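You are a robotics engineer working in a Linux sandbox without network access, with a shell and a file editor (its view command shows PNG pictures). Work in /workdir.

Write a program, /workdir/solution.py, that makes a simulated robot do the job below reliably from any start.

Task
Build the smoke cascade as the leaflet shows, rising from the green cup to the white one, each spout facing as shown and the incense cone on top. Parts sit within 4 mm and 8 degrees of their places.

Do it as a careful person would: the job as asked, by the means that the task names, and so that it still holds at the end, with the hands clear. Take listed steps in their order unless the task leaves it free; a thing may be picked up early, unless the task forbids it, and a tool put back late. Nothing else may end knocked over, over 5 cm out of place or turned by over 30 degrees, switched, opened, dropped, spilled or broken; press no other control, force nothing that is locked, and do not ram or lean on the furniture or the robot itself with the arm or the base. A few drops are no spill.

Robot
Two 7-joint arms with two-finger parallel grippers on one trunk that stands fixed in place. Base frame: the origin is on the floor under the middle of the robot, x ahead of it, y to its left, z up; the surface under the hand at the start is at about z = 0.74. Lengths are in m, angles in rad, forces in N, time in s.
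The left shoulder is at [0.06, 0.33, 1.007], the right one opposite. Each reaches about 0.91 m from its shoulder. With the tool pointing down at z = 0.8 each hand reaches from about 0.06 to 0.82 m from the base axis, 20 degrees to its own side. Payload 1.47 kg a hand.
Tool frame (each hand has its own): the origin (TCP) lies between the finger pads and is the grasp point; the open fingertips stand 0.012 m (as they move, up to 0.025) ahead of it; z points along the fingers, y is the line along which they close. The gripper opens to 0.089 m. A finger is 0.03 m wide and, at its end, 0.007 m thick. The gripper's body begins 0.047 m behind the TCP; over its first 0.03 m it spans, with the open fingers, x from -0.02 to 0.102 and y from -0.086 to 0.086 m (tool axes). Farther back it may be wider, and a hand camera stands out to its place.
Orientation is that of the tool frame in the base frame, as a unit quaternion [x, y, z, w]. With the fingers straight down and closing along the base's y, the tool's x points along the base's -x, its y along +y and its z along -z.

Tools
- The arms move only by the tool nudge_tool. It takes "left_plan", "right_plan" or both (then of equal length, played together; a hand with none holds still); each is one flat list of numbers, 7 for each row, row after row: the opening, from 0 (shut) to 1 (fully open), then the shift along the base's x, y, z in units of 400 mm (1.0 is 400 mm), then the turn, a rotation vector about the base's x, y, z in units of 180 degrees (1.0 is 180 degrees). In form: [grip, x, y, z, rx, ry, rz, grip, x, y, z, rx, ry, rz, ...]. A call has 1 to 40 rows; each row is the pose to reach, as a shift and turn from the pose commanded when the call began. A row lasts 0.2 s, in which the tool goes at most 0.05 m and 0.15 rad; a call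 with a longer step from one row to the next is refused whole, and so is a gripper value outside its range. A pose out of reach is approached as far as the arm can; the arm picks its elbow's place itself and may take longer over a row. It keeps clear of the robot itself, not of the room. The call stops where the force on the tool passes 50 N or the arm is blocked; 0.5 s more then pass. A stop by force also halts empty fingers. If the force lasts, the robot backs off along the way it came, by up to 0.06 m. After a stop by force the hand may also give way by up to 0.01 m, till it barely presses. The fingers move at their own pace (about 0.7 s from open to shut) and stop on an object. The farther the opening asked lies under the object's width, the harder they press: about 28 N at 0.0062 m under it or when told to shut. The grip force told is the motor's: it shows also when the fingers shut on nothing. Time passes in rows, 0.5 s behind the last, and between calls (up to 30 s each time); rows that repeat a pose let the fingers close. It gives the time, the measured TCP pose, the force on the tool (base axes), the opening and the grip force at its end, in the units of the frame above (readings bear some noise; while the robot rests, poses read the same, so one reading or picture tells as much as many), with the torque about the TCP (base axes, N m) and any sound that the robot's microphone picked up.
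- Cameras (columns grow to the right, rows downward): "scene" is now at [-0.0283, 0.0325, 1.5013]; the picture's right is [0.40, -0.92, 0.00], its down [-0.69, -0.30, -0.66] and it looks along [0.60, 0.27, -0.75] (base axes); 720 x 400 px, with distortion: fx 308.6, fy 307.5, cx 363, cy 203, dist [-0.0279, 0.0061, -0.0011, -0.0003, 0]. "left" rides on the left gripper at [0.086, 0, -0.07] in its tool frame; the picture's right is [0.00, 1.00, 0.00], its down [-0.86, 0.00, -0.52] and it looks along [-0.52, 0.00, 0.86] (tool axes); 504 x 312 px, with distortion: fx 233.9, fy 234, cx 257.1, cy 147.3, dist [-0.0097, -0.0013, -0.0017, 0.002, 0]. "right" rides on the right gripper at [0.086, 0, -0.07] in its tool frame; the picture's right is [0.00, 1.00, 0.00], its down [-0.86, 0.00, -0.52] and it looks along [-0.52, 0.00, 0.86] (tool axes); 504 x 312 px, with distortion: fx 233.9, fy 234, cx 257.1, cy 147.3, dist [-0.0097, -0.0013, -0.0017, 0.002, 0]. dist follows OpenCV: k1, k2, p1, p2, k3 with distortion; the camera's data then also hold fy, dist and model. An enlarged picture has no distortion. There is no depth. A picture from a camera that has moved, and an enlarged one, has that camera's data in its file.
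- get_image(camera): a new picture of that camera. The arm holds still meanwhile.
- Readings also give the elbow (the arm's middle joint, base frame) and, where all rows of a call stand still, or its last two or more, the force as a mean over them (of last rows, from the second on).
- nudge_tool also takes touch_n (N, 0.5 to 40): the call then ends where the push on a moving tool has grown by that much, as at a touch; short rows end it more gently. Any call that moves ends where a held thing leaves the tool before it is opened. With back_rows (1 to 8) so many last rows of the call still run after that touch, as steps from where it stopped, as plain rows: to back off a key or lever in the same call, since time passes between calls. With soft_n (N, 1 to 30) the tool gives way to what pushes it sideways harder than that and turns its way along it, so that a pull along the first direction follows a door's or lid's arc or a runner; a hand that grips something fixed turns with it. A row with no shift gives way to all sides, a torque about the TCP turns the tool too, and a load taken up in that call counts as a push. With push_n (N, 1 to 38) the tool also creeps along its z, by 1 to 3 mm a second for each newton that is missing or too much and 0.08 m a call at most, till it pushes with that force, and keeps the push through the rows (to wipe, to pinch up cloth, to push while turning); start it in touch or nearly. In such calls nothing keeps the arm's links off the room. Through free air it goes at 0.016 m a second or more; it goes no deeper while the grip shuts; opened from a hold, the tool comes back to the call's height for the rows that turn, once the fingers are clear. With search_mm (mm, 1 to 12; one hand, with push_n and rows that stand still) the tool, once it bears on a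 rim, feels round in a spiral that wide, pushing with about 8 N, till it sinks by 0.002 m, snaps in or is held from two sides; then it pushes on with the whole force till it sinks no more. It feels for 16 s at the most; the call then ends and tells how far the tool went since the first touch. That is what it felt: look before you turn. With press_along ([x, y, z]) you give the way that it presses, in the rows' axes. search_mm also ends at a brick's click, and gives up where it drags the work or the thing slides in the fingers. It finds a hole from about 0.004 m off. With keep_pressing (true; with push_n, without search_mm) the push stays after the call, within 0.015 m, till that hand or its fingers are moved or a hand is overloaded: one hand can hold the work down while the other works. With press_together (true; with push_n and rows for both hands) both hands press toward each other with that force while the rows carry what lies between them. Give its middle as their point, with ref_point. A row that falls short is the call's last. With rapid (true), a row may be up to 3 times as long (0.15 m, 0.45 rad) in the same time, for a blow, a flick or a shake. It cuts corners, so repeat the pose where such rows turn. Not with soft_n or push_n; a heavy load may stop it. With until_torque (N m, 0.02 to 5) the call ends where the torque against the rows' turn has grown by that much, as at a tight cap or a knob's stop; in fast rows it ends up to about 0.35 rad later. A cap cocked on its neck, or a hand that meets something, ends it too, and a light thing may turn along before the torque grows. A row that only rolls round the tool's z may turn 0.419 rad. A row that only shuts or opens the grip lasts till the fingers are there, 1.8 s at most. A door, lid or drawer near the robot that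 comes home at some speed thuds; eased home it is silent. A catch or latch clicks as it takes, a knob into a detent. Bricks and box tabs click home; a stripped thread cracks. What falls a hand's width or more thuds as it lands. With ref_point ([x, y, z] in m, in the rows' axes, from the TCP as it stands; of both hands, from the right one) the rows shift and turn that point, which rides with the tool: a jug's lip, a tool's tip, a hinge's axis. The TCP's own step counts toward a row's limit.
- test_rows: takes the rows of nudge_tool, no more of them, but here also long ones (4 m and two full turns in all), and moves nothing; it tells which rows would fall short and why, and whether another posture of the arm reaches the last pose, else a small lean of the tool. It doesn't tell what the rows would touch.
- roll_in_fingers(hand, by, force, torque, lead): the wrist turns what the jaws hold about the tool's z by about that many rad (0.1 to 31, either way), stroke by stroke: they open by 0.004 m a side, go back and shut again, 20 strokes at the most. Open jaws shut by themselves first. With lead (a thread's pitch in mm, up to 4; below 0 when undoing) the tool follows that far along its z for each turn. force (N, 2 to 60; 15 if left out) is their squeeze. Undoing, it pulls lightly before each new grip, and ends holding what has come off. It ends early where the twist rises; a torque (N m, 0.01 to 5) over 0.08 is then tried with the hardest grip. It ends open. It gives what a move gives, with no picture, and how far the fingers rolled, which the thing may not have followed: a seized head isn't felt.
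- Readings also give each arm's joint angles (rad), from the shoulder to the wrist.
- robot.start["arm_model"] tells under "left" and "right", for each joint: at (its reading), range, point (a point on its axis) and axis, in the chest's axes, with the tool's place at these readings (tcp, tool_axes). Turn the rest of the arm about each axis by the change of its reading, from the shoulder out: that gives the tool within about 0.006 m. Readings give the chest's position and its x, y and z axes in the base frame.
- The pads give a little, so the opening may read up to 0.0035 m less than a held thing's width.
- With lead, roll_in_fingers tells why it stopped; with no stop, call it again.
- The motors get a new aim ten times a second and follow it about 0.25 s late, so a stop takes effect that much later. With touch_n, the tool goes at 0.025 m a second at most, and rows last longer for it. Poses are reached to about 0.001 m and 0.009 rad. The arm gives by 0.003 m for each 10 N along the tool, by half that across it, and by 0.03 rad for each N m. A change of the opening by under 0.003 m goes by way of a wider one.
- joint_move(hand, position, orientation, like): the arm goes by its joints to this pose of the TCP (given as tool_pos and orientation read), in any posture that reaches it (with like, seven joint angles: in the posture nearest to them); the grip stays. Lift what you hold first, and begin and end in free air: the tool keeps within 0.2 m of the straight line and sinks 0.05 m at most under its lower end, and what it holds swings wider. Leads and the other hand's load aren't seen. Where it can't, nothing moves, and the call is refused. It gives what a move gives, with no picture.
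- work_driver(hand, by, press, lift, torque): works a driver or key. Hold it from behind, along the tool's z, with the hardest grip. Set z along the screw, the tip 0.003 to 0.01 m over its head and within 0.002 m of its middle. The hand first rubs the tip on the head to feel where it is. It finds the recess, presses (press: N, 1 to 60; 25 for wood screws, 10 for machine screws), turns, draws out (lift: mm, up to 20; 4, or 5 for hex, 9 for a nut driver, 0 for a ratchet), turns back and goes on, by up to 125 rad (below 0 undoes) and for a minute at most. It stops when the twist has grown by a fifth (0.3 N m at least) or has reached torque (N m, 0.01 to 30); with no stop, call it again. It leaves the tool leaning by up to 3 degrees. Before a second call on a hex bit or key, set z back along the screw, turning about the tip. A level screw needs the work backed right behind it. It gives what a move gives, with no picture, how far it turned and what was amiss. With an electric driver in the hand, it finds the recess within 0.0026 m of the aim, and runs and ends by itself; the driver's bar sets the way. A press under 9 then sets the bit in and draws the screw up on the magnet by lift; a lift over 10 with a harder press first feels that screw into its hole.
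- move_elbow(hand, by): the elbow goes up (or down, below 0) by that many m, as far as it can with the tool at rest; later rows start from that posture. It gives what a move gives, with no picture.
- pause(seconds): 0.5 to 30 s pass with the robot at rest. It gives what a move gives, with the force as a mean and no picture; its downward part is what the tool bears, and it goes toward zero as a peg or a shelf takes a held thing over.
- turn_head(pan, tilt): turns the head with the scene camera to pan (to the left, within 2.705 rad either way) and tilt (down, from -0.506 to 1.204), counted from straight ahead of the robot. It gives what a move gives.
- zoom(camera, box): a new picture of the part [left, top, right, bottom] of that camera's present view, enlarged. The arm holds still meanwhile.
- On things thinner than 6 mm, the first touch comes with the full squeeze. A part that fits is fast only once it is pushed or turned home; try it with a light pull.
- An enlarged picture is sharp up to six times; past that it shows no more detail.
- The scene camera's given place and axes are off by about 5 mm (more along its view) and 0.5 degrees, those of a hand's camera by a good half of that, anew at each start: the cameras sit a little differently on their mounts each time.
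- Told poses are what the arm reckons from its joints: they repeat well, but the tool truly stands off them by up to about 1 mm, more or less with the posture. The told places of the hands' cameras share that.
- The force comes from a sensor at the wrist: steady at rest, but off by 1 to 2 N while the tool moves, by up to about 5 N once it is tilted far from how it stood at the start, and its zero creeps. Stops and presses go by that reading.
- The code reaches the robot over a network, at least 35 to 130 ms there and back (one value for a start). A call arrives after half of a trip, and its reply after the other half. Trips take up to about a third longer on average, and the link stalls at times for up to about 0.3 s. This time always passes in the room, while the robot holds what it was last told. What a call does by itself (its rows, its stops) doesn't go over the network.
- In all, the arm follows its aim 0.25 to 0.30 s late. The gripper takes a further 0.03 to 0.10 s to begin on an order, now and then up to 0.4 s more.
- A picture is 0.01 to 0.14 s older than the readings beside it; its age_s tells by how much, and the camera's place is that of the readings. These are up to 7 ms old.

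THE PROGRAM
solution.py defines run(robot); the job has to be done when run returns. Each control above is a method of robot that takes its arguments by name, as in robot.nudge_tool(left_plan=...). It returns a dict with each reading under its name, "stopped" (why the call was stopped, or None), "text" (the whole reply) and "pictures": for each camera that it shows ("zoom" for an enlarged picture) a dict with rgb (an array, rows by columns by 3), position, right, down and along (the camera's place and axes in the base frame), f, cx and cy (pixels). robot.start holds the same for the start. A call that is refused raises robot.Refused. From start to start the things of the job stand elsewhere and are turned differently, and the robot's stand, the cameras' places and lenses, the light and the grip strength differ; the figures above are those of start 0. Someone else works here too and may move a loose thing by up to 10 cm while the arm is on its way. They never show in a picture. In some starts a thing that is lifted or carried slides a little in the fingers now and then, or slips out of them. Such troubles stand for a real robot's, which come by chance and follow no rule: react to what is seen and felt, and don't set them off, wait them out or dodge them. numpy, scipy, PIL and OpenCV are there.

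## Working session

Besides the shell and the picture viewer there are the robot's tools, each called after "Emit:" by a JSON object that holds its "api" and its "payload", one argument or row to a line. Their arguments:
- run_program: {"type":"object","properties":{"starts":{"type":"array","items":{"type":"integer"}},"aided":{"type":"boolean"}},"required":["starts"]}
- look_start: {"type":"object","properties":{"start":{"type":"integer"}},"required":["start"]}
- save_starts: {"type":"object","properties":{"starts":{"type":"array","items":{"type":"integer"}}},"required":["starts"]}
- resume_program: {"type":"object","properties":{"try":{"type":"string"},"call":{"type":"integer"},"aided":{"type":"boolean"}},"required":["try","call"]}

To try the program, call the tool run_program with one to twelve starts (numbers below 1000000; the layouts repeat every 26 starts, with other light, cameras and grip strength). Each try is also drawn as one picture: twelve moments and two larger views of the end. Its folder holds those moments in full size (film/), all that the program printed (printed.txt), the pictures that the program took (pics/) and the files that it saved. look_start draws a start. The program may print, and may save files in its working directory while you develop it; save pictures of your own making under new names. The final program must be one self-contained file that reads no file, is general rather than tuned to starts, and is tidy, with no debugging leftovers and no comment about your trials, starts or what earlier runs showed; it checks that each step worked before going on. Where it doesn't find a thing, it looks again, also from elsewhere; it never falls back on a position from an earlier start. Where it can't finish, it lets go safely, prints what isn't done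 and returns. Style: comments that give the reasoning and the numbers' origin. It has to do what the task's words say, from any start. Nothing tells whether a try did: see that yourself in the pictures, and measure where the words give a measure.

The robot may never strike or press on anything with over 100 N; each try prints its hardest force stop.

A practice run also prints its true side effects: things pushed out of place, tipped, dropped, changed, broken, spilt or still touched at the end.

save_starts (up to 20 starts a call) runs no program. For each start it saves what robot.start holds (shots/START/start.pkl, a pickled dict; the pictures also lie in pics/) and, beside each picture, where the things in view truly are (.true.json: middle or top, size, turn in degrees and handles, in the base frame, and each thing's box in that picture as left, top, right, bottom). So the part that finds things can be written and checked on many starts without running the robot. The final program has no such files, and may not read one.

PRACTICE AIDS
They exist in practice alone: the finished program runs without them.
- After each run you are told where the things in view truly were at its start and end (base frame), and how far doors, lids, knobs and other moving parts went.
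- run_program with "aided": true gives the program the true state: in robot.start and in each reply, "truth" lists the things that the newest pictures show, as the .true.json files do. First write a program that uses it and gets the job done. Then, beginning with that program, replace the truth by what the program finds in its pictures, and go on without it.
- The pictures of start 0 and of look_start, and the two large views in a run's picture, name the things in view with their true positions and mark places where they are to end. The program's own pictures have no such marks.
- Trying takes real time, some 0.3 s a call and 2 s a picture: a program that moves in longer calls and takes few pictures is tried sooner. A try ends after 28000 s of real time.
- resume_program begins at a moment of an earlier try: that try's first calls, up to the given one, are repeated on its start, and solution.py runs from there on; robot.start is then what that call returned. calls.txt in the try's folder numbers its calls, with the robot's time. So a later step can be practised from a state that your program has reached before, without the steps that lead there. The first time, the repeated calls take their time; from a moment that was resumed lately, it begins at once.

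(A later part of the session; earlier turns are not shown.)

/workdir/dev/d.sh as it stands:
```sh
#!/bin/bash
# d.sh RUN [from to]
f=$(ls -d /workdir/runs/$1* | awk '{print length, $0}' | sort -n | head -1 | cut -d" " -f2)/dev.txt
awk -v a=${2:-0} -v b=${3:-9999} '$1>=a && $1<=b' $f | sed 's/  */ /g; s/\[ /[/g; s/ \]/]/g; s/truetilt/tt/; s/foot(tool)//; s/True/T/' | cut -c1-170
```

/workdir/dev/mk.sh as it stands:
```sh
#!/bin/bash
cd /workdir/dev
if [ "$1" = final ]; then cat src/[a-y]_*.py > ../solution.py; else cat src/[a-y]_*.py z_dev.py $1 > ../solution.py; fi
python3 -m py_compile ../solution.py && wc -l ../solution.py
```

Emit:
{"api": "run_program", "payload": {
  "starts": [84,85,86,87,88,89,90,91,92,93,94,95],
  "aided": false
}}

```text
start 84: the program ran to its end; ended at 440 s after 325 calls; force stops 0; side effects: none; picture: runs/044_start84/film.png
truly, at the start (base frame, m): black basin middle [0.549, 0.076, 0.753], turned -85.0 degrees; shortest stem middle [0.645, 0.277, 0.773], turned -90.0 degrees; green spouted cup middle [0.582, -0.078, 0.756], turned -105.0 degrees; short stem middle [0.645, 0.369, 0.785], turned -90.0 degrees; yellow spouted cup middle [0.628, 0.465, 0.756], turned -154.0 degrees; long stem middle [0.645, 0.231, 0.797], turned -90.0 degrees; blue spouted cup middle [0.402, 0.079, 0.756], turned -102.0 degrees; longest stem middle [0.645, 0.323, 0.809], turned -90.0 degrees; white spouted cup middle [0.552, 0.283, 0.756], turned -73.0 degrees; brass cone collar middle [0.802, -0.201, 0.753], turned 4.0 degrees; incense cone middle [0.47, -0.196, 0.758], turned 32.0 degrees; raw paste bar middle [0.355, 0.895, 0.746], turned -90.0 degrees; raw paste bar middle [0.402, 0.895, 0.746], turned -90.0 degrees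; raw paste bar middle [0.449, 0.895, 0.746], turned -90.0 degrees
truly, at the end (base frame, m): black basin middle [0.549, 0.076, 0.753], turned -85.0 degrees; shortest stem middle [0.535, 0.031, 0.773], turned -85.0 degrees; green spouted cup middle [0.529, 0.03, 0.803], turned -175.0 degrees; short stem middle [0.531, 0.075, 0.785], turned 95.0 degrees; yellow spouted cup middle [0.532, 0.069, 0.827], turned -86.0 degrees; long stem middle [0.575, 0.079, 0.797], turned -176.0 degrees; blue spouted cup middle [0.569, 0.078, 0.851], turned -175.0 degrees; longest stem middle [0.571, 0.122, 0.809], turned 5.0 degrees; white spouted cup middle [0.572, 0.116, 0.875], turned -85.0 degrees; brass cone collar middle [0.572, 0.123, 0.89], turned 31.0 degrees; incense cone middle [0.572, 0.122, 0.916], turned 59.0 degrees
[440s] The smoke cascade is built.

start 85: the program ran to its end; ended at 473 s after 338 calls; force stops 0; side effects: none; picture: runs/044_start85/film.png
truly, at the start (base frame, m): black basin middle [0.566, 0.049, 0.753], turned 107.0 degrees; shortest stem middle [0.644, 0.259, 0.773], turned -120.0 degrees; green spouted cup middle [0.617, -0.211, 0.756], turned -166.0 degrees; short stem middle [0.69, 0.339, 0.785], turned -120.0 degrees; yellow spouted cup middle [0.508, 0.3, 0.756], turned 0.0 degrees; long stem middle [0.621, 0.219, 0.797], turned -120.0 degrees; blue spouted cup middle [0.758, -0.261, 0.756], turned -9.0 degrees; longest stem middle [0.667, 0.299, 0.809], turned -120.0 degrees; white spouted cup middle [0.551, 0.453, 0.756], turned -126.0 degrees; brass cone collar middle [0.505, -0.14, 0.753], turned 9.0 degrees; incense cone middle [0.711, -0.015, 0.758], turned 49.0 degrees; stem holder middle [0.656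, 0.279, 0.752], turned -120.0 degrees
truly, at the end (base frame, m): black basin middle [0.565, 0.05, 0.753], turned 107.0 degrees; shortest stem middle [0.57, 0.097, 0.773], turned -73.0 degrees; green spouted cup middle [0.576, 0.099, 0.803], turned 17.0 degrees; short stem middle [0.583, 0.055, 0.785], turned 107.0 degrees; yellow spouted cup middle [0.581, 0.06, 0.827], turned 107.0 degrees; long stem middle [0.54, 0.042, 0.797], turned 17.0 degrees; blue spouted cup middle [0.546, 0.044, 0.851], turned 17.0 degrees; longest stem middle [0.553, 0.0, 0.809], turned -163.0 degrees; white spouted cup middle [0.552, 0.005, 0.875], turned 107.0 degrees; brass cone collar middle [0.554, -0.001, 0.89], turned 27.0 degrees; incense cone middle [0.555, -0.001, 0.916], turned 66.0 degrees
[473s] The smoke cascade is built.

start 86: the program ran to its end; ended at 436 s after 327 calls; force stops 0; side effects: none; picture: runs/044_start86/film.png
truly, at the start (base frame, m): black basin middle [0.566, -0.035, 0.753], turned -28.0 degrees; shortest stem middle [0.608, 0.195, 0.773], turned -93.0 degrees; green spouted cup middle [0.674, -0.346, 0.756], turned 147.0 degrees; short stem middle [0.613, 0.287, 0.785], turned -93.0 degrees; yellow spouted cup middle [0.478, 0.306, 0.756], turned -24.0 degrees; long stem middle [0.605, 0.149, 0.797], turned -93.0 degrees; blue spouted cup middle [0.386, -0.057, 0.756], turned -28.0 degrees; longest stem middle [0.61, 0.241, 0.809], turned -93.0 degrees; white spouted cup middle [0.553, 0.402, 0.756], turned -65.0 degrees; brass cone collar middle [0.579, -0.248, 0.753], turned 141.0 degrees; incense cone middle [0.391, -0.226, 0.758], turned 178.0 degrees; stem holder middle [0.609, 0.218, 0.752], turned -93.0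 degrees
truly, at the end (base frame, m): black basin middle [0.566, -0.035, 0.753], turned -28.0 degrees; shortest stem middle [0.596, -0.072, 0.773], turned -118.0 degrees; green spouted cup middle [0.594, -0.077, 0.803], turned -118.0 degrees; short stem middle [0.557, -0.051, 0.785], turned -118.0 degrees; yellow spouted cup middle [0.563, -0.054, 0.827], turned -27.0 degrees; long stem middle [0.578, -0.013, 0.797], turned -27.0 degrees; blue spouted cup middle [0.575, -0.018, 0.851], turned -118.0 degrees; longest stem middle [0.539, 0.008, 0.809], turned -28.0 degrees; white spouted cup middle [0.545, 0.006, 0.875], turned -28.0 degrees; brass cone collar middle [0.539, 0.009, 0.89], turned 160.0 degrees; incense cone middle [0.54, 0.01, 0.916], turned -165.0 degrees
[436s] The smoke cascade is built.

start 87: the program ran to its end; ended at 474 s after 337 calls; force stops 0; side effects: none; picture: runs/044_start87/film.png
truly, at the start (base frame, m): black basin middle [0.662, 0.067, 0.753], turned -93.0 degrees; shortest stem middle [0.677, 0.296, 0.773], turned -93.0 degrees; green spouted cup middle [0.662, -0.128, 0.756], turned -84.0 degrees; short stem middle [0.682, 0.388, 0.785], turned -93.0 degrees; yellow spouted cup middle [0.505, 0.254, 0.756], turned -25.0 degrees; long stem middle [0.675, 0.25, 0.797], turned -93.0 degrees; blue spouted cup middle [0.504, 0.113, 0.756], turned -117.0 degrees; longest stem middle [0.679, 0.342, 0.809], turned -93.0 degrees; white spouted cup middle [0.507, 0.425, 0.756], turned 100.0 degrees; brass cone collar middle [0.535, -0.208, 0.753], turned 37.0 degrees; incense cone middle [0.64, -0.213, 0.758], turned 22.0 degrees; raw paste bar middle [0.405, 0.895, 0.746], turned -90.0 degrees;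 raw paste bar middle [0.452, 0.895, 0.746], turned -90.0 degrees
truly, at the end (base frame, m): black basin middle [0.662, 0.067, 0.753], turned -93.0 degrees; shortest stem middle [0.641, 0.024, 0.773], turned -93.0 degrees; green spouted cup middle [0.635, 0.025, 0.803], turned 177.0 degrees; short stem middle [0.644, 0.068, 0.785], turned -93.0 degrees; yellow spouted cup middle [0.644, 0.062, 0.827], turned -94.0 degrees; long stem middle [0.688, 0.065, 0.797], turned -4.0 degrees; blue spouted cup middle [0.682, 0.066, 0.851], turned 177.0 degrees; longest stem middle [0.691, 0.109, 0.809], turned -3.0 degrees; white spouted cup middle [0.69, 0.103, 0.875], turned -93.0 degrees; brass cone collar middle [0.691, 0.109, 0.89], turned 56.0 degrees; incense cone middle [0.691, 0.108, 0.916], turned 41.0 degrees
[474s] The smoke cascade is built.

start 88: the program ran to its end; ended at 473 s after 351 calls; force stops 0; side effects: none; picture: runs/044_start88/film.png
truly, at the start (base frame, m): black basin middle [0.497, -0.009, 0.753], turned -179.0 degrees; shortest stem middle [0.471, 0.181, 0.773], turned -79.0 degrees; green spouted cup middle [0.343, -0.058, 0.756], turned 72.0 degrees; short stem middle [0.453, 0.271, 0.785], turned -79.0 degrees; yellow spouted cup middle [0.369, 0.219, 0.756], turned 109.0 degrees; long stem middle [0.48, 0.136, 0.797], turned -79.0 degrees; blue spouted cup middle [0.435, -0.27, 0.756], turned -36.0 degrees; longest stem middle [0.462, 0.226, 0.809], turned -79.0 degrees; white spouted cup middle [0.693, 0.349, 0.756], turned 98.0 degrees; brass cone collar middle [0.296, -0.298, 0.753], turned -179.0 degrees; incense cone middle [0.328, -0.178, 0.758], turned 10.0 degrees; stem holder middle [0.467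, 0.204, 0.752], turned -79.0 degrees; leaflet middle [0.708, -0.002, 0.873], turned -92.0 degrees
truly, at the end (base frame, m): black basin middle [0.497, -0.009, 0.753], turned -179.0 degrees; shortest stem middle [0.453, 0.009, 0.773], turned -89.0 degrees; green spouted cup middle [0.453, 0.015, 0.803], turned 90.0 degrees; short stem middle [0.497, 0.009, 0.785], turned 1.0 degrees; yellow spouted cup middle [0.491, 0.009, 0.827], turned 180.0 degrees; long stem middle [0.498, -0.035, 0.797], turned -180.0 degrees; blue spouted cup middle [0.497, -0.029, 0.851], turned 90.0 degrees; longest stem middle [0.542, -0.034, 0.809], turned -90.0 degrees; white spouted cup middle [0.536, -0.034, 0.875], turned -180.0 degrees; brass cone collar middle [0.542, -0.034, 0.89], turned -162.0 degrees; incense cone middle [0.543, -0.035, 0.916], turned 33.0 degrees
[473s] The smoke cascade is built.

start 89: the program ran to its end; ended at 479 s after 344 calls; force stops 0; side effects: none; picture: runs/044_start89/film.png
truly, at the start (base frame, m): black basin middle [0.695, 0.015, 0.753], turned -90.0 degrees; shortest stem middle [0.728, 0.229, 0.773], turned -80.0 degrees; green spouted cup middle [0.754, -0.293, 0.756], turned 16.0 degrees; short stem middle [0.712, 0.32, 0.785], turned -80.0 degrees; yellow spouted cup middle [0.526, 0.104, 0.756], turned -53.0 degrees; long stem middle [0.737, 0.184, 0.797], turned -80.0 degrees; blue spouted cup middle [0.7, -0.145, 0.756], turned 84.0 degrees; longest stem middle [0.72, 0.274, 0.809], turned -80.0 degrees; white spouted cup middle [0.615, 0.222, 0.756], turned 103.0 degrees; brass cone collar middle [0.659, -0.267, 0.753], turned 118.0 degrees; incense cone middle [0.557, -0.096, 0.758], turned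 -37.0 degrees; stem holder middle [0.724, 0.252, 0.752], turned -80.0 degrees; leaflet middle [0.914, 0.038, 0.873], turned -89.0 degrees
truly, at the end (base frame, m): black basin middle [0.695, 0.015, 0.753], turned -90.0 degrees; shortest stem middle [0.677, -0.029, 0.773], turned 0.0 degrees; green spouted cup middle [0.67, -0.029, 0.803], turned -180.0 degrees; short stem middle [0.677, 0.015, 0.785], turned -90.0 degrees; yellow spouted cup middle [0.677, 0.009, 0.827], turned -90.0 degrees; long stem middle [0.721, 0.015, 0.797], turned -1.0 degrees; blue spouted cup middle [0.715, 0.015, 0.851], turned 179.0 degrees; longest stem middle [0.721, 0.059, 0.809], turned -90.0 degrees; white spouted cup middle [0.721, 0.052, 0.875], turned -90.0 degrees; brass cone collar middle [0.721, 0.059, 0.89], turned 139.0 degrees; incense cone middle [0.722, 0.059, 0.916], turned -15.0 degrees
[479s] The smoke cascade is built.

start 90: the program ran to its end; ended at 569 s after 380 calls; force stops 0; side effects: none; picture: runs/044_start90/film.png
truly, at the start (base frame, m): black basin middle [0.554, 0.107, 0.753], turned -150.0 degrees; shortest stem middle [0.673, 0.326, 0.773], turned -87.0 degrees; green spouted cup middle [0.638, -0.225, 0.756], turned -13.0 degrees; short stem middle [0.669, 0.418, 0.785], turned -87.0 degrees; yellow spouted cup middle [0.542, 0.342, 0.756], turned 75.0 degrees; long stem middle [0.675, 0.28, 0.797], turned -87.0 degrees; blue spouted cup middle [0.543, -0.294, 0.756], turned -128.0 degrees; longest stem middle [0.671, 0.372, 0.809], turned -87.0 degrees; white spouted cup middle [0.502, 0.461, 0.756], turned 50.0 degrees; brass cone collar middle [0.509, -0.167, 0.753], turned 0.0 degrees; incense cone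 middle [0.707, -0.037, 0.758], turned 84.0 degrees; stem holder middle [0.672, 0.349, 0.752], turned -87.0 degrees; leaflet middle [0.844, 0.216, 0.873], turned -89.0 degrees
truly, at the end (base frame, m): black basin middle [0.554, 0.107, 0.753], turned -150.0 degrees; shortest stem middle [0.507, 0.1, 0.773], turned -149.0 degrees; green spouted cup middle [0.504, 0.106, 0.803], turned 121.0 degrees; short stem middle [0.545, 0.122, 0.785], turned -149.0 degrees; yellow spouted cup middle [0.54, 0.12, 0.827], turned -150.0 degrees; long stem middle [0.568, 0.085, 0.797], turned 120.0 degrees; blue spouted cup middle [0.565, 0.09, 0.851], turned 120.0 degrees; longest stem middle [0.605, 0.107, 0.809], turned -59.0 degrees; white spouted cup middle [0.6, 0.103, 0.875], turned -149.0 degrees; brass cone collar middle [0.605, 0.106, 0.89], turned -19.0 degrees; incense cone middle [0.605, 0.106, 0.916], turned 92.0 degrees
[384s] Trying again: the collar has slipped out of the fingers.
[569s] The smoke cascade is built.

start 91: the program ran to its end; ended at 478 s after 335 calls; force stops 0; side effects: none; picture: runs/044_start91/film.png
truly, at the start (base frame, m): black basin middle [0.632, 0.025, 0.753], turned -99.0 degrees; shortest stem middle [0.714, 0.228, 0.773], turned -85.0 degrees; green spouted cup middle [0.672, -0.267, 0.756], turned -158.0 degrees; short stem middle [0.706, 0.32, 0.785], turned -85.0 degrees; yellow spouted cup middle [0.637, -0.154, 0.756], turned 85.0 degrees; long stem middle [0.718, 0.183, 0.797], turned -85.0 degrees; blue spouted cup middle [0.686, -0.406, 0.756], turned -172.0 degrees; longest stem middle [0.71, 0.274, 0.809], turned -85.0 degrees; white spouted cup middle [0.571, 0.186, 0.756], turned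 119.0 degrees; brass cone collar middle [0.476, -0.169, 0.753], turned -53.0 degrees; incense cone middle [0.781, 0.016, 0.758], turned 59.0 degrees; stem holder middle [0.712, 0.251, 0.752], turned -85.0 degrees
truly, at the end (base frame, m): black basin middle [0.631, 0.025, 0.753], turned -99.0 degrees; shortest stem middle [0.607, -0.015, 0.773], turned -100.0 degrees; green spouted cup middle [0.601, -0.014, 0.803], turned 170.0 degrees; short stem middle [0.613, 0.028, 0.785], turned 81.0 degrees; yellow spouted cup middle [0.612, 0.022, 0.827], turned -99.0 degrees; long stem middle [0.657, 0.021, 0.797], turned -99.0 degrees; blue spouted cup middle [0.651, 0.022, 0.851], turned 171.0 degrees; longest stem middle [0.664, 0.065, 0.809], turned -10.0 degrees; white spouted cup middle [0.663, 0.058, 0.875], turned -99.0 degrees; brass cone collar middle [0.665, 0.064, 0.89], turned -15.0 degrees; incense cone middle [0.665, 0.063, 0.916], turned 48.0 degrees
[478s] The smoke cascade is built.

start 92: the program ran to its end; ended at 467 s after 349 calls; force stops 0; side effects: none; picture: runs/044_start92/film.png
truly, at the start (base frame, m): black basin middle [0.621, 0.029, 0.753], turned -100.0 degrees; shortest stem middle [0.643, 0.226, 0.773], turned -93.0 degrees; green spouted cup middle [0.538, -0.281, 0.756], turned -101.0 degrees; short stem middle [0.647, 0.318, 0.785], turned -93.0 degrees; yellow spouted cup middle [0.546, 0.205, 0.756], turned -115.0 degrees; long stem middle [0.641, 0.181, 0.797], turned -93.0 degrees; blue spouted cup middle [0.508, -0.163, 0.756], turned -79.0 degrees; longest stem middle [0.645, 0.272, 0.809], turned -93.0 degrees; white spouted cup middle [0.485, 0.356, 0.756], turned 86.0 degrees; brass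 cone collar middle [0.736, -0.212, 0.753], turned -61.0 degrees; incense cone middle [0.654, -0.364, 0.758], turned 103.0 degrees; stem holder middle [0.644, 0.249, 0.752], turned -93.0 degrees
truly, at the end (base frame, m): black basin middle [0.621, 0.029, 0.753], turned -100.0 degrees; shortest stem middle [0.595, -0.011, 0.773], turned -101.0 degrees; green spouted cup middle [0.589, -0.01, 0.803], turned 169.0 degrees; short stem middle [0.603, 0.032, 0.785], turned -100.0 degrees; yellow spouted cup middle [0.602, 0.026, 0.827], turned -100.0 degrees; long stem middle [0.647, 0.024, 0.797], turned 170.0 degrees; blue spouted cup middle [0.641, 0.025, 0.851], turned 170.0 degrees; longest stem middle [0.654, 0.067, 0.809], turned -9.0 degrees; white spouted cup middle [0.654, 0.061, 0.875], turned -96.0 degrees; brass cone collar middle [0.655, 0.067, 0.89], turned -28.0 degrees; incense cone middle [0.655, 0.068, 0.916], turned 138.0 degrees
[467s] The smoke cascade is built.

start 93: the program ran to its end; ended at 517 s after 365 calls; force stops 0; side effects: none; picture: runs/044_start93/film.png
truly, at the start (base frame, m): black basin middle [0.696, 0.088, 0.753], turned -98.0 degrees; shortest stem middle [0.724, 0.328, 0.773], turned -88.0 degrees; green spouted cup middle [0.679, -0.193, 0.756], turned 151.0 degrees; short stem middle [0.721, 0.42, 0.785], turned -88.0 degrees; yellow spouted cup middle [0.53, 0.026, 0.756], turned -172.0 degrees; long stem middle [0.725, 0.282, 0.797], turned -88.0 degrees; blue spouted cup middle [0.701, -0.088, 0.756], turned 115.0 degrees; longest stem middle [0.723, 0.374, 0.809], turned -88.0 degrees; white spouted cup middle [0.592, 0.44, 0.756], turned 19.0 degrees; brass cone collar middle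 [0.525, -0.045, 0.753], turned -169.0 degrees; incense cone middle [0.768, -0.117, 0.758], turned 129.0 degrees; stem holder middle [0.723, 0.351, 0.752], turned -88.0 degrees
truly, at the end (base frame, m): black basin middle [0.696, 0.088, 0.753], turned -98.0 degrees; shortest stem middle [0.672, 0.047, 0.773], turned -98.0 degrees; green spouted cup middle [0.666, 0.048, 0.803], turned 172.0 degrees; short stem middle [0.678, 0.091, 0.785], turned -98.0 degrees; yellow spouted cup middle [0.677, 0.085, 0.827], turned -99.0 degrees; long stem middle [0.721, 0.084, 0.797], turned -98.0 degrees; blue spouted cup middle [0.715, 0.085, 0.851], turned 172.0 degrees; longest stem middle [0.728, 0.128, 0.809], turned -99.0 degrees; white spouted cup middle [0.727, 0.122, 0.875], turned -99.0 degrees; brass cone collar middle [0.729, 0.127, 0.89], turned -65.0 degrees; incense cone middle [0.729, 0.127, 0.916], turned 164.0 degrees
[144s] Trying again: the short stem has slipped out of the fingers.
[517s] The smoke cascade is built.

start 94: the program ran to its end; ended at 417 s after 319 calls; force stops 0; side effects: none; picture: runs/044_start94/film.png
truly, at the start (base frame, m): black basin middle [0.503, 0.448, 0.753], turned -34.0 degrees; shortest stem middle [0.378, 0.659, 0.773], turned -47.0 degrees; green spouted cup middle [0.658, 0.103, 0.756], turned -71.0 degrees; short stem middle [0.315, 0.726, 0.785], turned -47.0 degrees; yellow spouted cup middle [0.364, 0.352, 0.756], turned 57.0 degrees; long stem middle [0.409, 0.625, 0.797], turned -47.0 degrees; blue spouted cup middle [0.656, 0.342, 0.756], turned -63.0 degrees; longest stem middle [0.346, 0.692, 0.809], turned -47.0 degrees; brass cone collar middle [0.704, 0.176, 0.753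], turned 45.0 degrees; incense cone middle [0.543, 0.234, 0.758], turned 168.0 degrees; leaflet middle [0.636, 0.649, 0.873], turned -46.0 degrees; stem holder middle [0.362, 0.675, 0.752], turned -47.0 degrees
truly, at the end (base frame, m): black basin middle [0.502, 0.448, 0.753], turned -34.0 degrees; shortest stem middle [0.529, 0.408, 0.773], turned -34.0 degrees; green spouted cup middle [0.525, 0.402, 0.803], turned -124.0 degrees; short stem middle [0.492, 0.433, 0.785], turned 146.0 degrees; yellow spouted cup middle [0.497, 0.429, 0.827], turned -34.0 degrees; long stem middle [0.517, 0.469, 0.797], turned 56.0 degrees; blue spouted cup middle [0.514, 0.464, 0.851], turned -124.0 degrees; longest stem middle [0.481, 0.494, 0.809], turned -34.0 degrees; white spouted cup middle [0.486, 0.491, 0.875], turned -34.0 degrees; brass cone collar middle [0.481, 0.494, 0.89], turned 78.0 degrees; incense cone middle [0.482, 0.494, 0.916], turned -159.0 degrees; stem holder middle [0.362, 0.675, 0.752], turned -47.0 degrees
[417s] The smoke cascade is built.

start 95: the program ran to its end; ended at 564 s after 378 calls; force stops 0; side effects: none; picture: runs/044_start95/film.png
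truly, at the start (base frame, m): black basin middle [0.646, 0.095, 0.753], turned -88.0 degrees; shortest stem middle [0.689, 0.3, 0.773], turned -108.0 degrees; green spouted cup middle [0.698, -0.049, 0.756], turned -9.0 degrees; short stem middle [0.716, 0.388, 0.785], turned -108.0 degrees; yellow spouted cup middle [0.489, 0.388, 0.756], turned 158.0 degrees; long stem middle [0.675, 0.256, 0.797], turned -108.0 degrees; blue spouted cup middle [0.673, -0.21, 0.756], turned -83.0 degrees; longest stem middle [0.702, 0.344, 0.809], turned -108.0 degrees; white spouted cup middle [0.478, 0.128, 0.756], turned -53.0 degrees; brass cone collar middle [0.478, -0.322, 0.753], turned 123.0 degrees; incense cone middle [0.715, -0.116, 0.758], turned 122.0 degrees; raw paste bar middle [0.405, 0.895, 0.746], turned -90.0 degrees; raw paste bar middle [0.452, 0.895, 0.746], turned -90.0 degrees
truly, at the end (base frame, m): black basin middle [0.646, 0.095, 0.753], turned -88.0 degrees; green spouted cup middle [0.623, 0.05, 0.803], turned -179.0 degrees; short stem middle [0.628, 0.094, 0.785], turned -88.0 degrees; yellow spouted cup middle [0.628, 0.088, 0.827], turned -88.0 degrees; long stem middle [0.672, 0.096, 0.797], turned -178.0 degrees; blue spouted cup middle [0.666, 0.095, 0.851], turned -178.0 degrees; longest stem middle [0.671, 0.14, 0.809], turned 2.0 degrees; white spouted cup middle [0.671, 0.134, 0.875], turned -89.0 degrees; brass cone collar middle [0.67, 0.14, 0.89], turned 137.0 degrees; incense cone middle [0.671, 0.14, 0.916], turned 146.0 degrees
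[406s] Trying again: the collar has slipped out of the fingers.
[564s] The smoke cascade is built.
```

```bash
cd /workdir/dev; ls ../runs | tail -3; cat src/[a-y]_*.py z_dev.py | cmp - ../solution.py && echo "solution.py = dev build of src"; cmp ../solution.py ../runs/044_start95/solution.py && echo same as run 044
echo == 92; ./d.sh 044_start92 | grep -A14 "PLAN white cup" | cut -c1-150
echo == 85; ./d.sh 044_start85 | grep -A26 "PLAN collar" | cut -c1-150
echo == troubles; for r in ../runs/04[34]_*; do grep -H -E "PRINT|MOVEFAIL|FORCE|TEXT" $r/dev.txt | grep -v "is built\|slipped\|MOVEFAIL" | cut -c9-150; done
```

```text
044_start93
044_start94
044_start95
solution.py = dev build of src
same as run 044
== 92
 318.3 #243 PLAN white cup left c0.3 w45 tilt0 post[149.2 -1.8] 0.0s
 321.8 #246 v48 track white cup T m0.63 sh1.00 d[0.1 -0.3] 0.6 
 325.4 #248 lower 25.0 left 0.3 F[-0.4, 0.0, -0.5] side[-0. 0.8]
 337.3 #254 v49 grip white cup w44.8 m0.53 [0. -0.1 -0.1] [0. 0. 0.2] 
 337.3 #254 v50 track longest stem T m0.74 sh0.55 d[0.7 1.1] -0.4 
 349.2 #265 ease left -0.6 side[0. 0.4] 12 10 8 8/3 5 4 1 -1/2 -1/3
 350.2 #267 v51 grip white cup w44.8 m0.73 [-0.4 0. 0.1] [0. -1. -4.6] 
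 353.2 #270 v52 track basin T m0.90 sh0.11 d[-0.2 -0.1] 0.8 
 353.2 #270 v53 track white cup T m0.76 sh1.00 d[0.2 -0.5] 4.1 
 364.2 #274 v54 track collar T m0.87 sh1.00 d[-9. 2.] -0.0 
 364.2 #274 PLAN collar right c3.1 w24 tilt-8 post[74.5 0.2] 1.5s
 368.6 #277 v55 track collar T m0.84 sh1.00 d[-0.6 -0.] -0.0 
 372.9 #279 lower 25.0 left 0.0 F[-1.0, -0.8, -0.5] side[0. -0.8]
 381.3 #285 v56 grip collar w23.6 m0.68 [-0. 0. 0.1] [0. 0.2 0.] 
 381.3 #285 v57 track white cup T m0.65 sh0.76 d[0.6 -0.2] -0.3 
== 85
 385.0 #279 PLAN collar left c0.0 w24 tilt0 post[76.7 1.1] 0.1s
 391.8 #284 v61 track collar T m0.86 sh1.00 d[1.4 1.3] -0.0 
 395.3 #286 lower 25.0 left -0.2 F[-0.1, 0.1, -0.5] side[-0. -0.2]
 403.7 #292 v62 grip collar w23.5 m0.76 [-0.2 0. -0.2] [0. -0.6 0.] 
 403.7 #292 v63 track white cup T m0.85 sh0.81 d[-0.1 -0.9] -0.1 
 415.9 #303 ease left -0.4 side[-0.2 -0.] 14 12 10 8 6 3 1 -0/2 -0/4
 416.9 #305 v64 grip collar w23.5 m0.74 [-0. 0. -0.1] [0. -0.3 0.] 
 419.9 #308 v65 track white cup T m0.79 sh0.97 d[0.1 -0.1] 0.1 
 419.9 #308 PLAN incense cone right c3.1 w15 tilt-8 post[39.3 0.1] 1.9s
 434.7 #313 v66 track incense cone T m0.91 sh1.00 d[-0.5 1.7] 0.0 
 439.1 #315 lower 25.0 left 0.6 F[0.2, -0.3, 0.6] side[0.3 -0.]
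 447.5 #321 v67 grip incense cone w14.7 m0.71 [-0.2 0.1 -0.6] [-0.1 -0.6 -0.] 
 447.5 #321 v68 track collar T m0.74 sh0.87 d[-1. -1.5] -0.1 
 455.5 #328 ease left -0.2 side[-1.5 0.1] 6 4 2 0 -0/3
 456.5 #330 v69 grip incense cone w14.7 m0.85 [0.1 0.1 0.2] [-0.2 0.5 -0.] 
 459.5 #333 v70 track collar T m0.90 sh0.63 d[0.3 0.3] 0.0 
 461.8 #335 v71 track basin T m0.89 sh0.64 d[0. 0.9] 0.3 
 467.4 #337 v72 track basin T m0.79 sh0.65 d[-0. 0.1] 0.1 
 467.4 #337 AUDIT 2 green cup T 0.77/1.3
 467.4 #337 AUDIT 2 yellow cup T 0.76/1.8
 467.4 #337 AUDIT 2 blue cup T 0.74/1.5
 467.4 #337 AUDIT 2 white cup T 0.69/1.8
 467.4 #337 AUDIT 2 collar T 0.68/1.3
 467.4 #337 AUDIT 2 incense cone T 0.60/1.4
 472.9 #338 PRINT The smoke cascade is built.
 472.9 #338 real 581
== troubles
044_start95/dev.txt: 404.4 #288 TEXT heard: thud
```

```bash
cd /workdir/dev; ./mk.sh final; cd ..; awk 'length>100' solution.py; grep -n -i -E "truth|pickle|open\(|imwrite|debug|trial|TODO|earlier run|_D\[|import " solution.py; python3 -m pyflakes solution.py 2>&1 | head; md5sum solution.py; cp solution.py dev/final_v1.py
```

```text
2125 ../solution.py
13:import collections
14:import contextlib
15:import copy
16:import itertools
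17:import operator
19:import cv2
20:import numpy as np
21:from scipy.spatial import cKDTree
22:from scipy.spatial.transform import Rotation
python3.13: No module named pyflakes
fcbbce1c403e0ea2428fc570af1d8afa  solution.py
```

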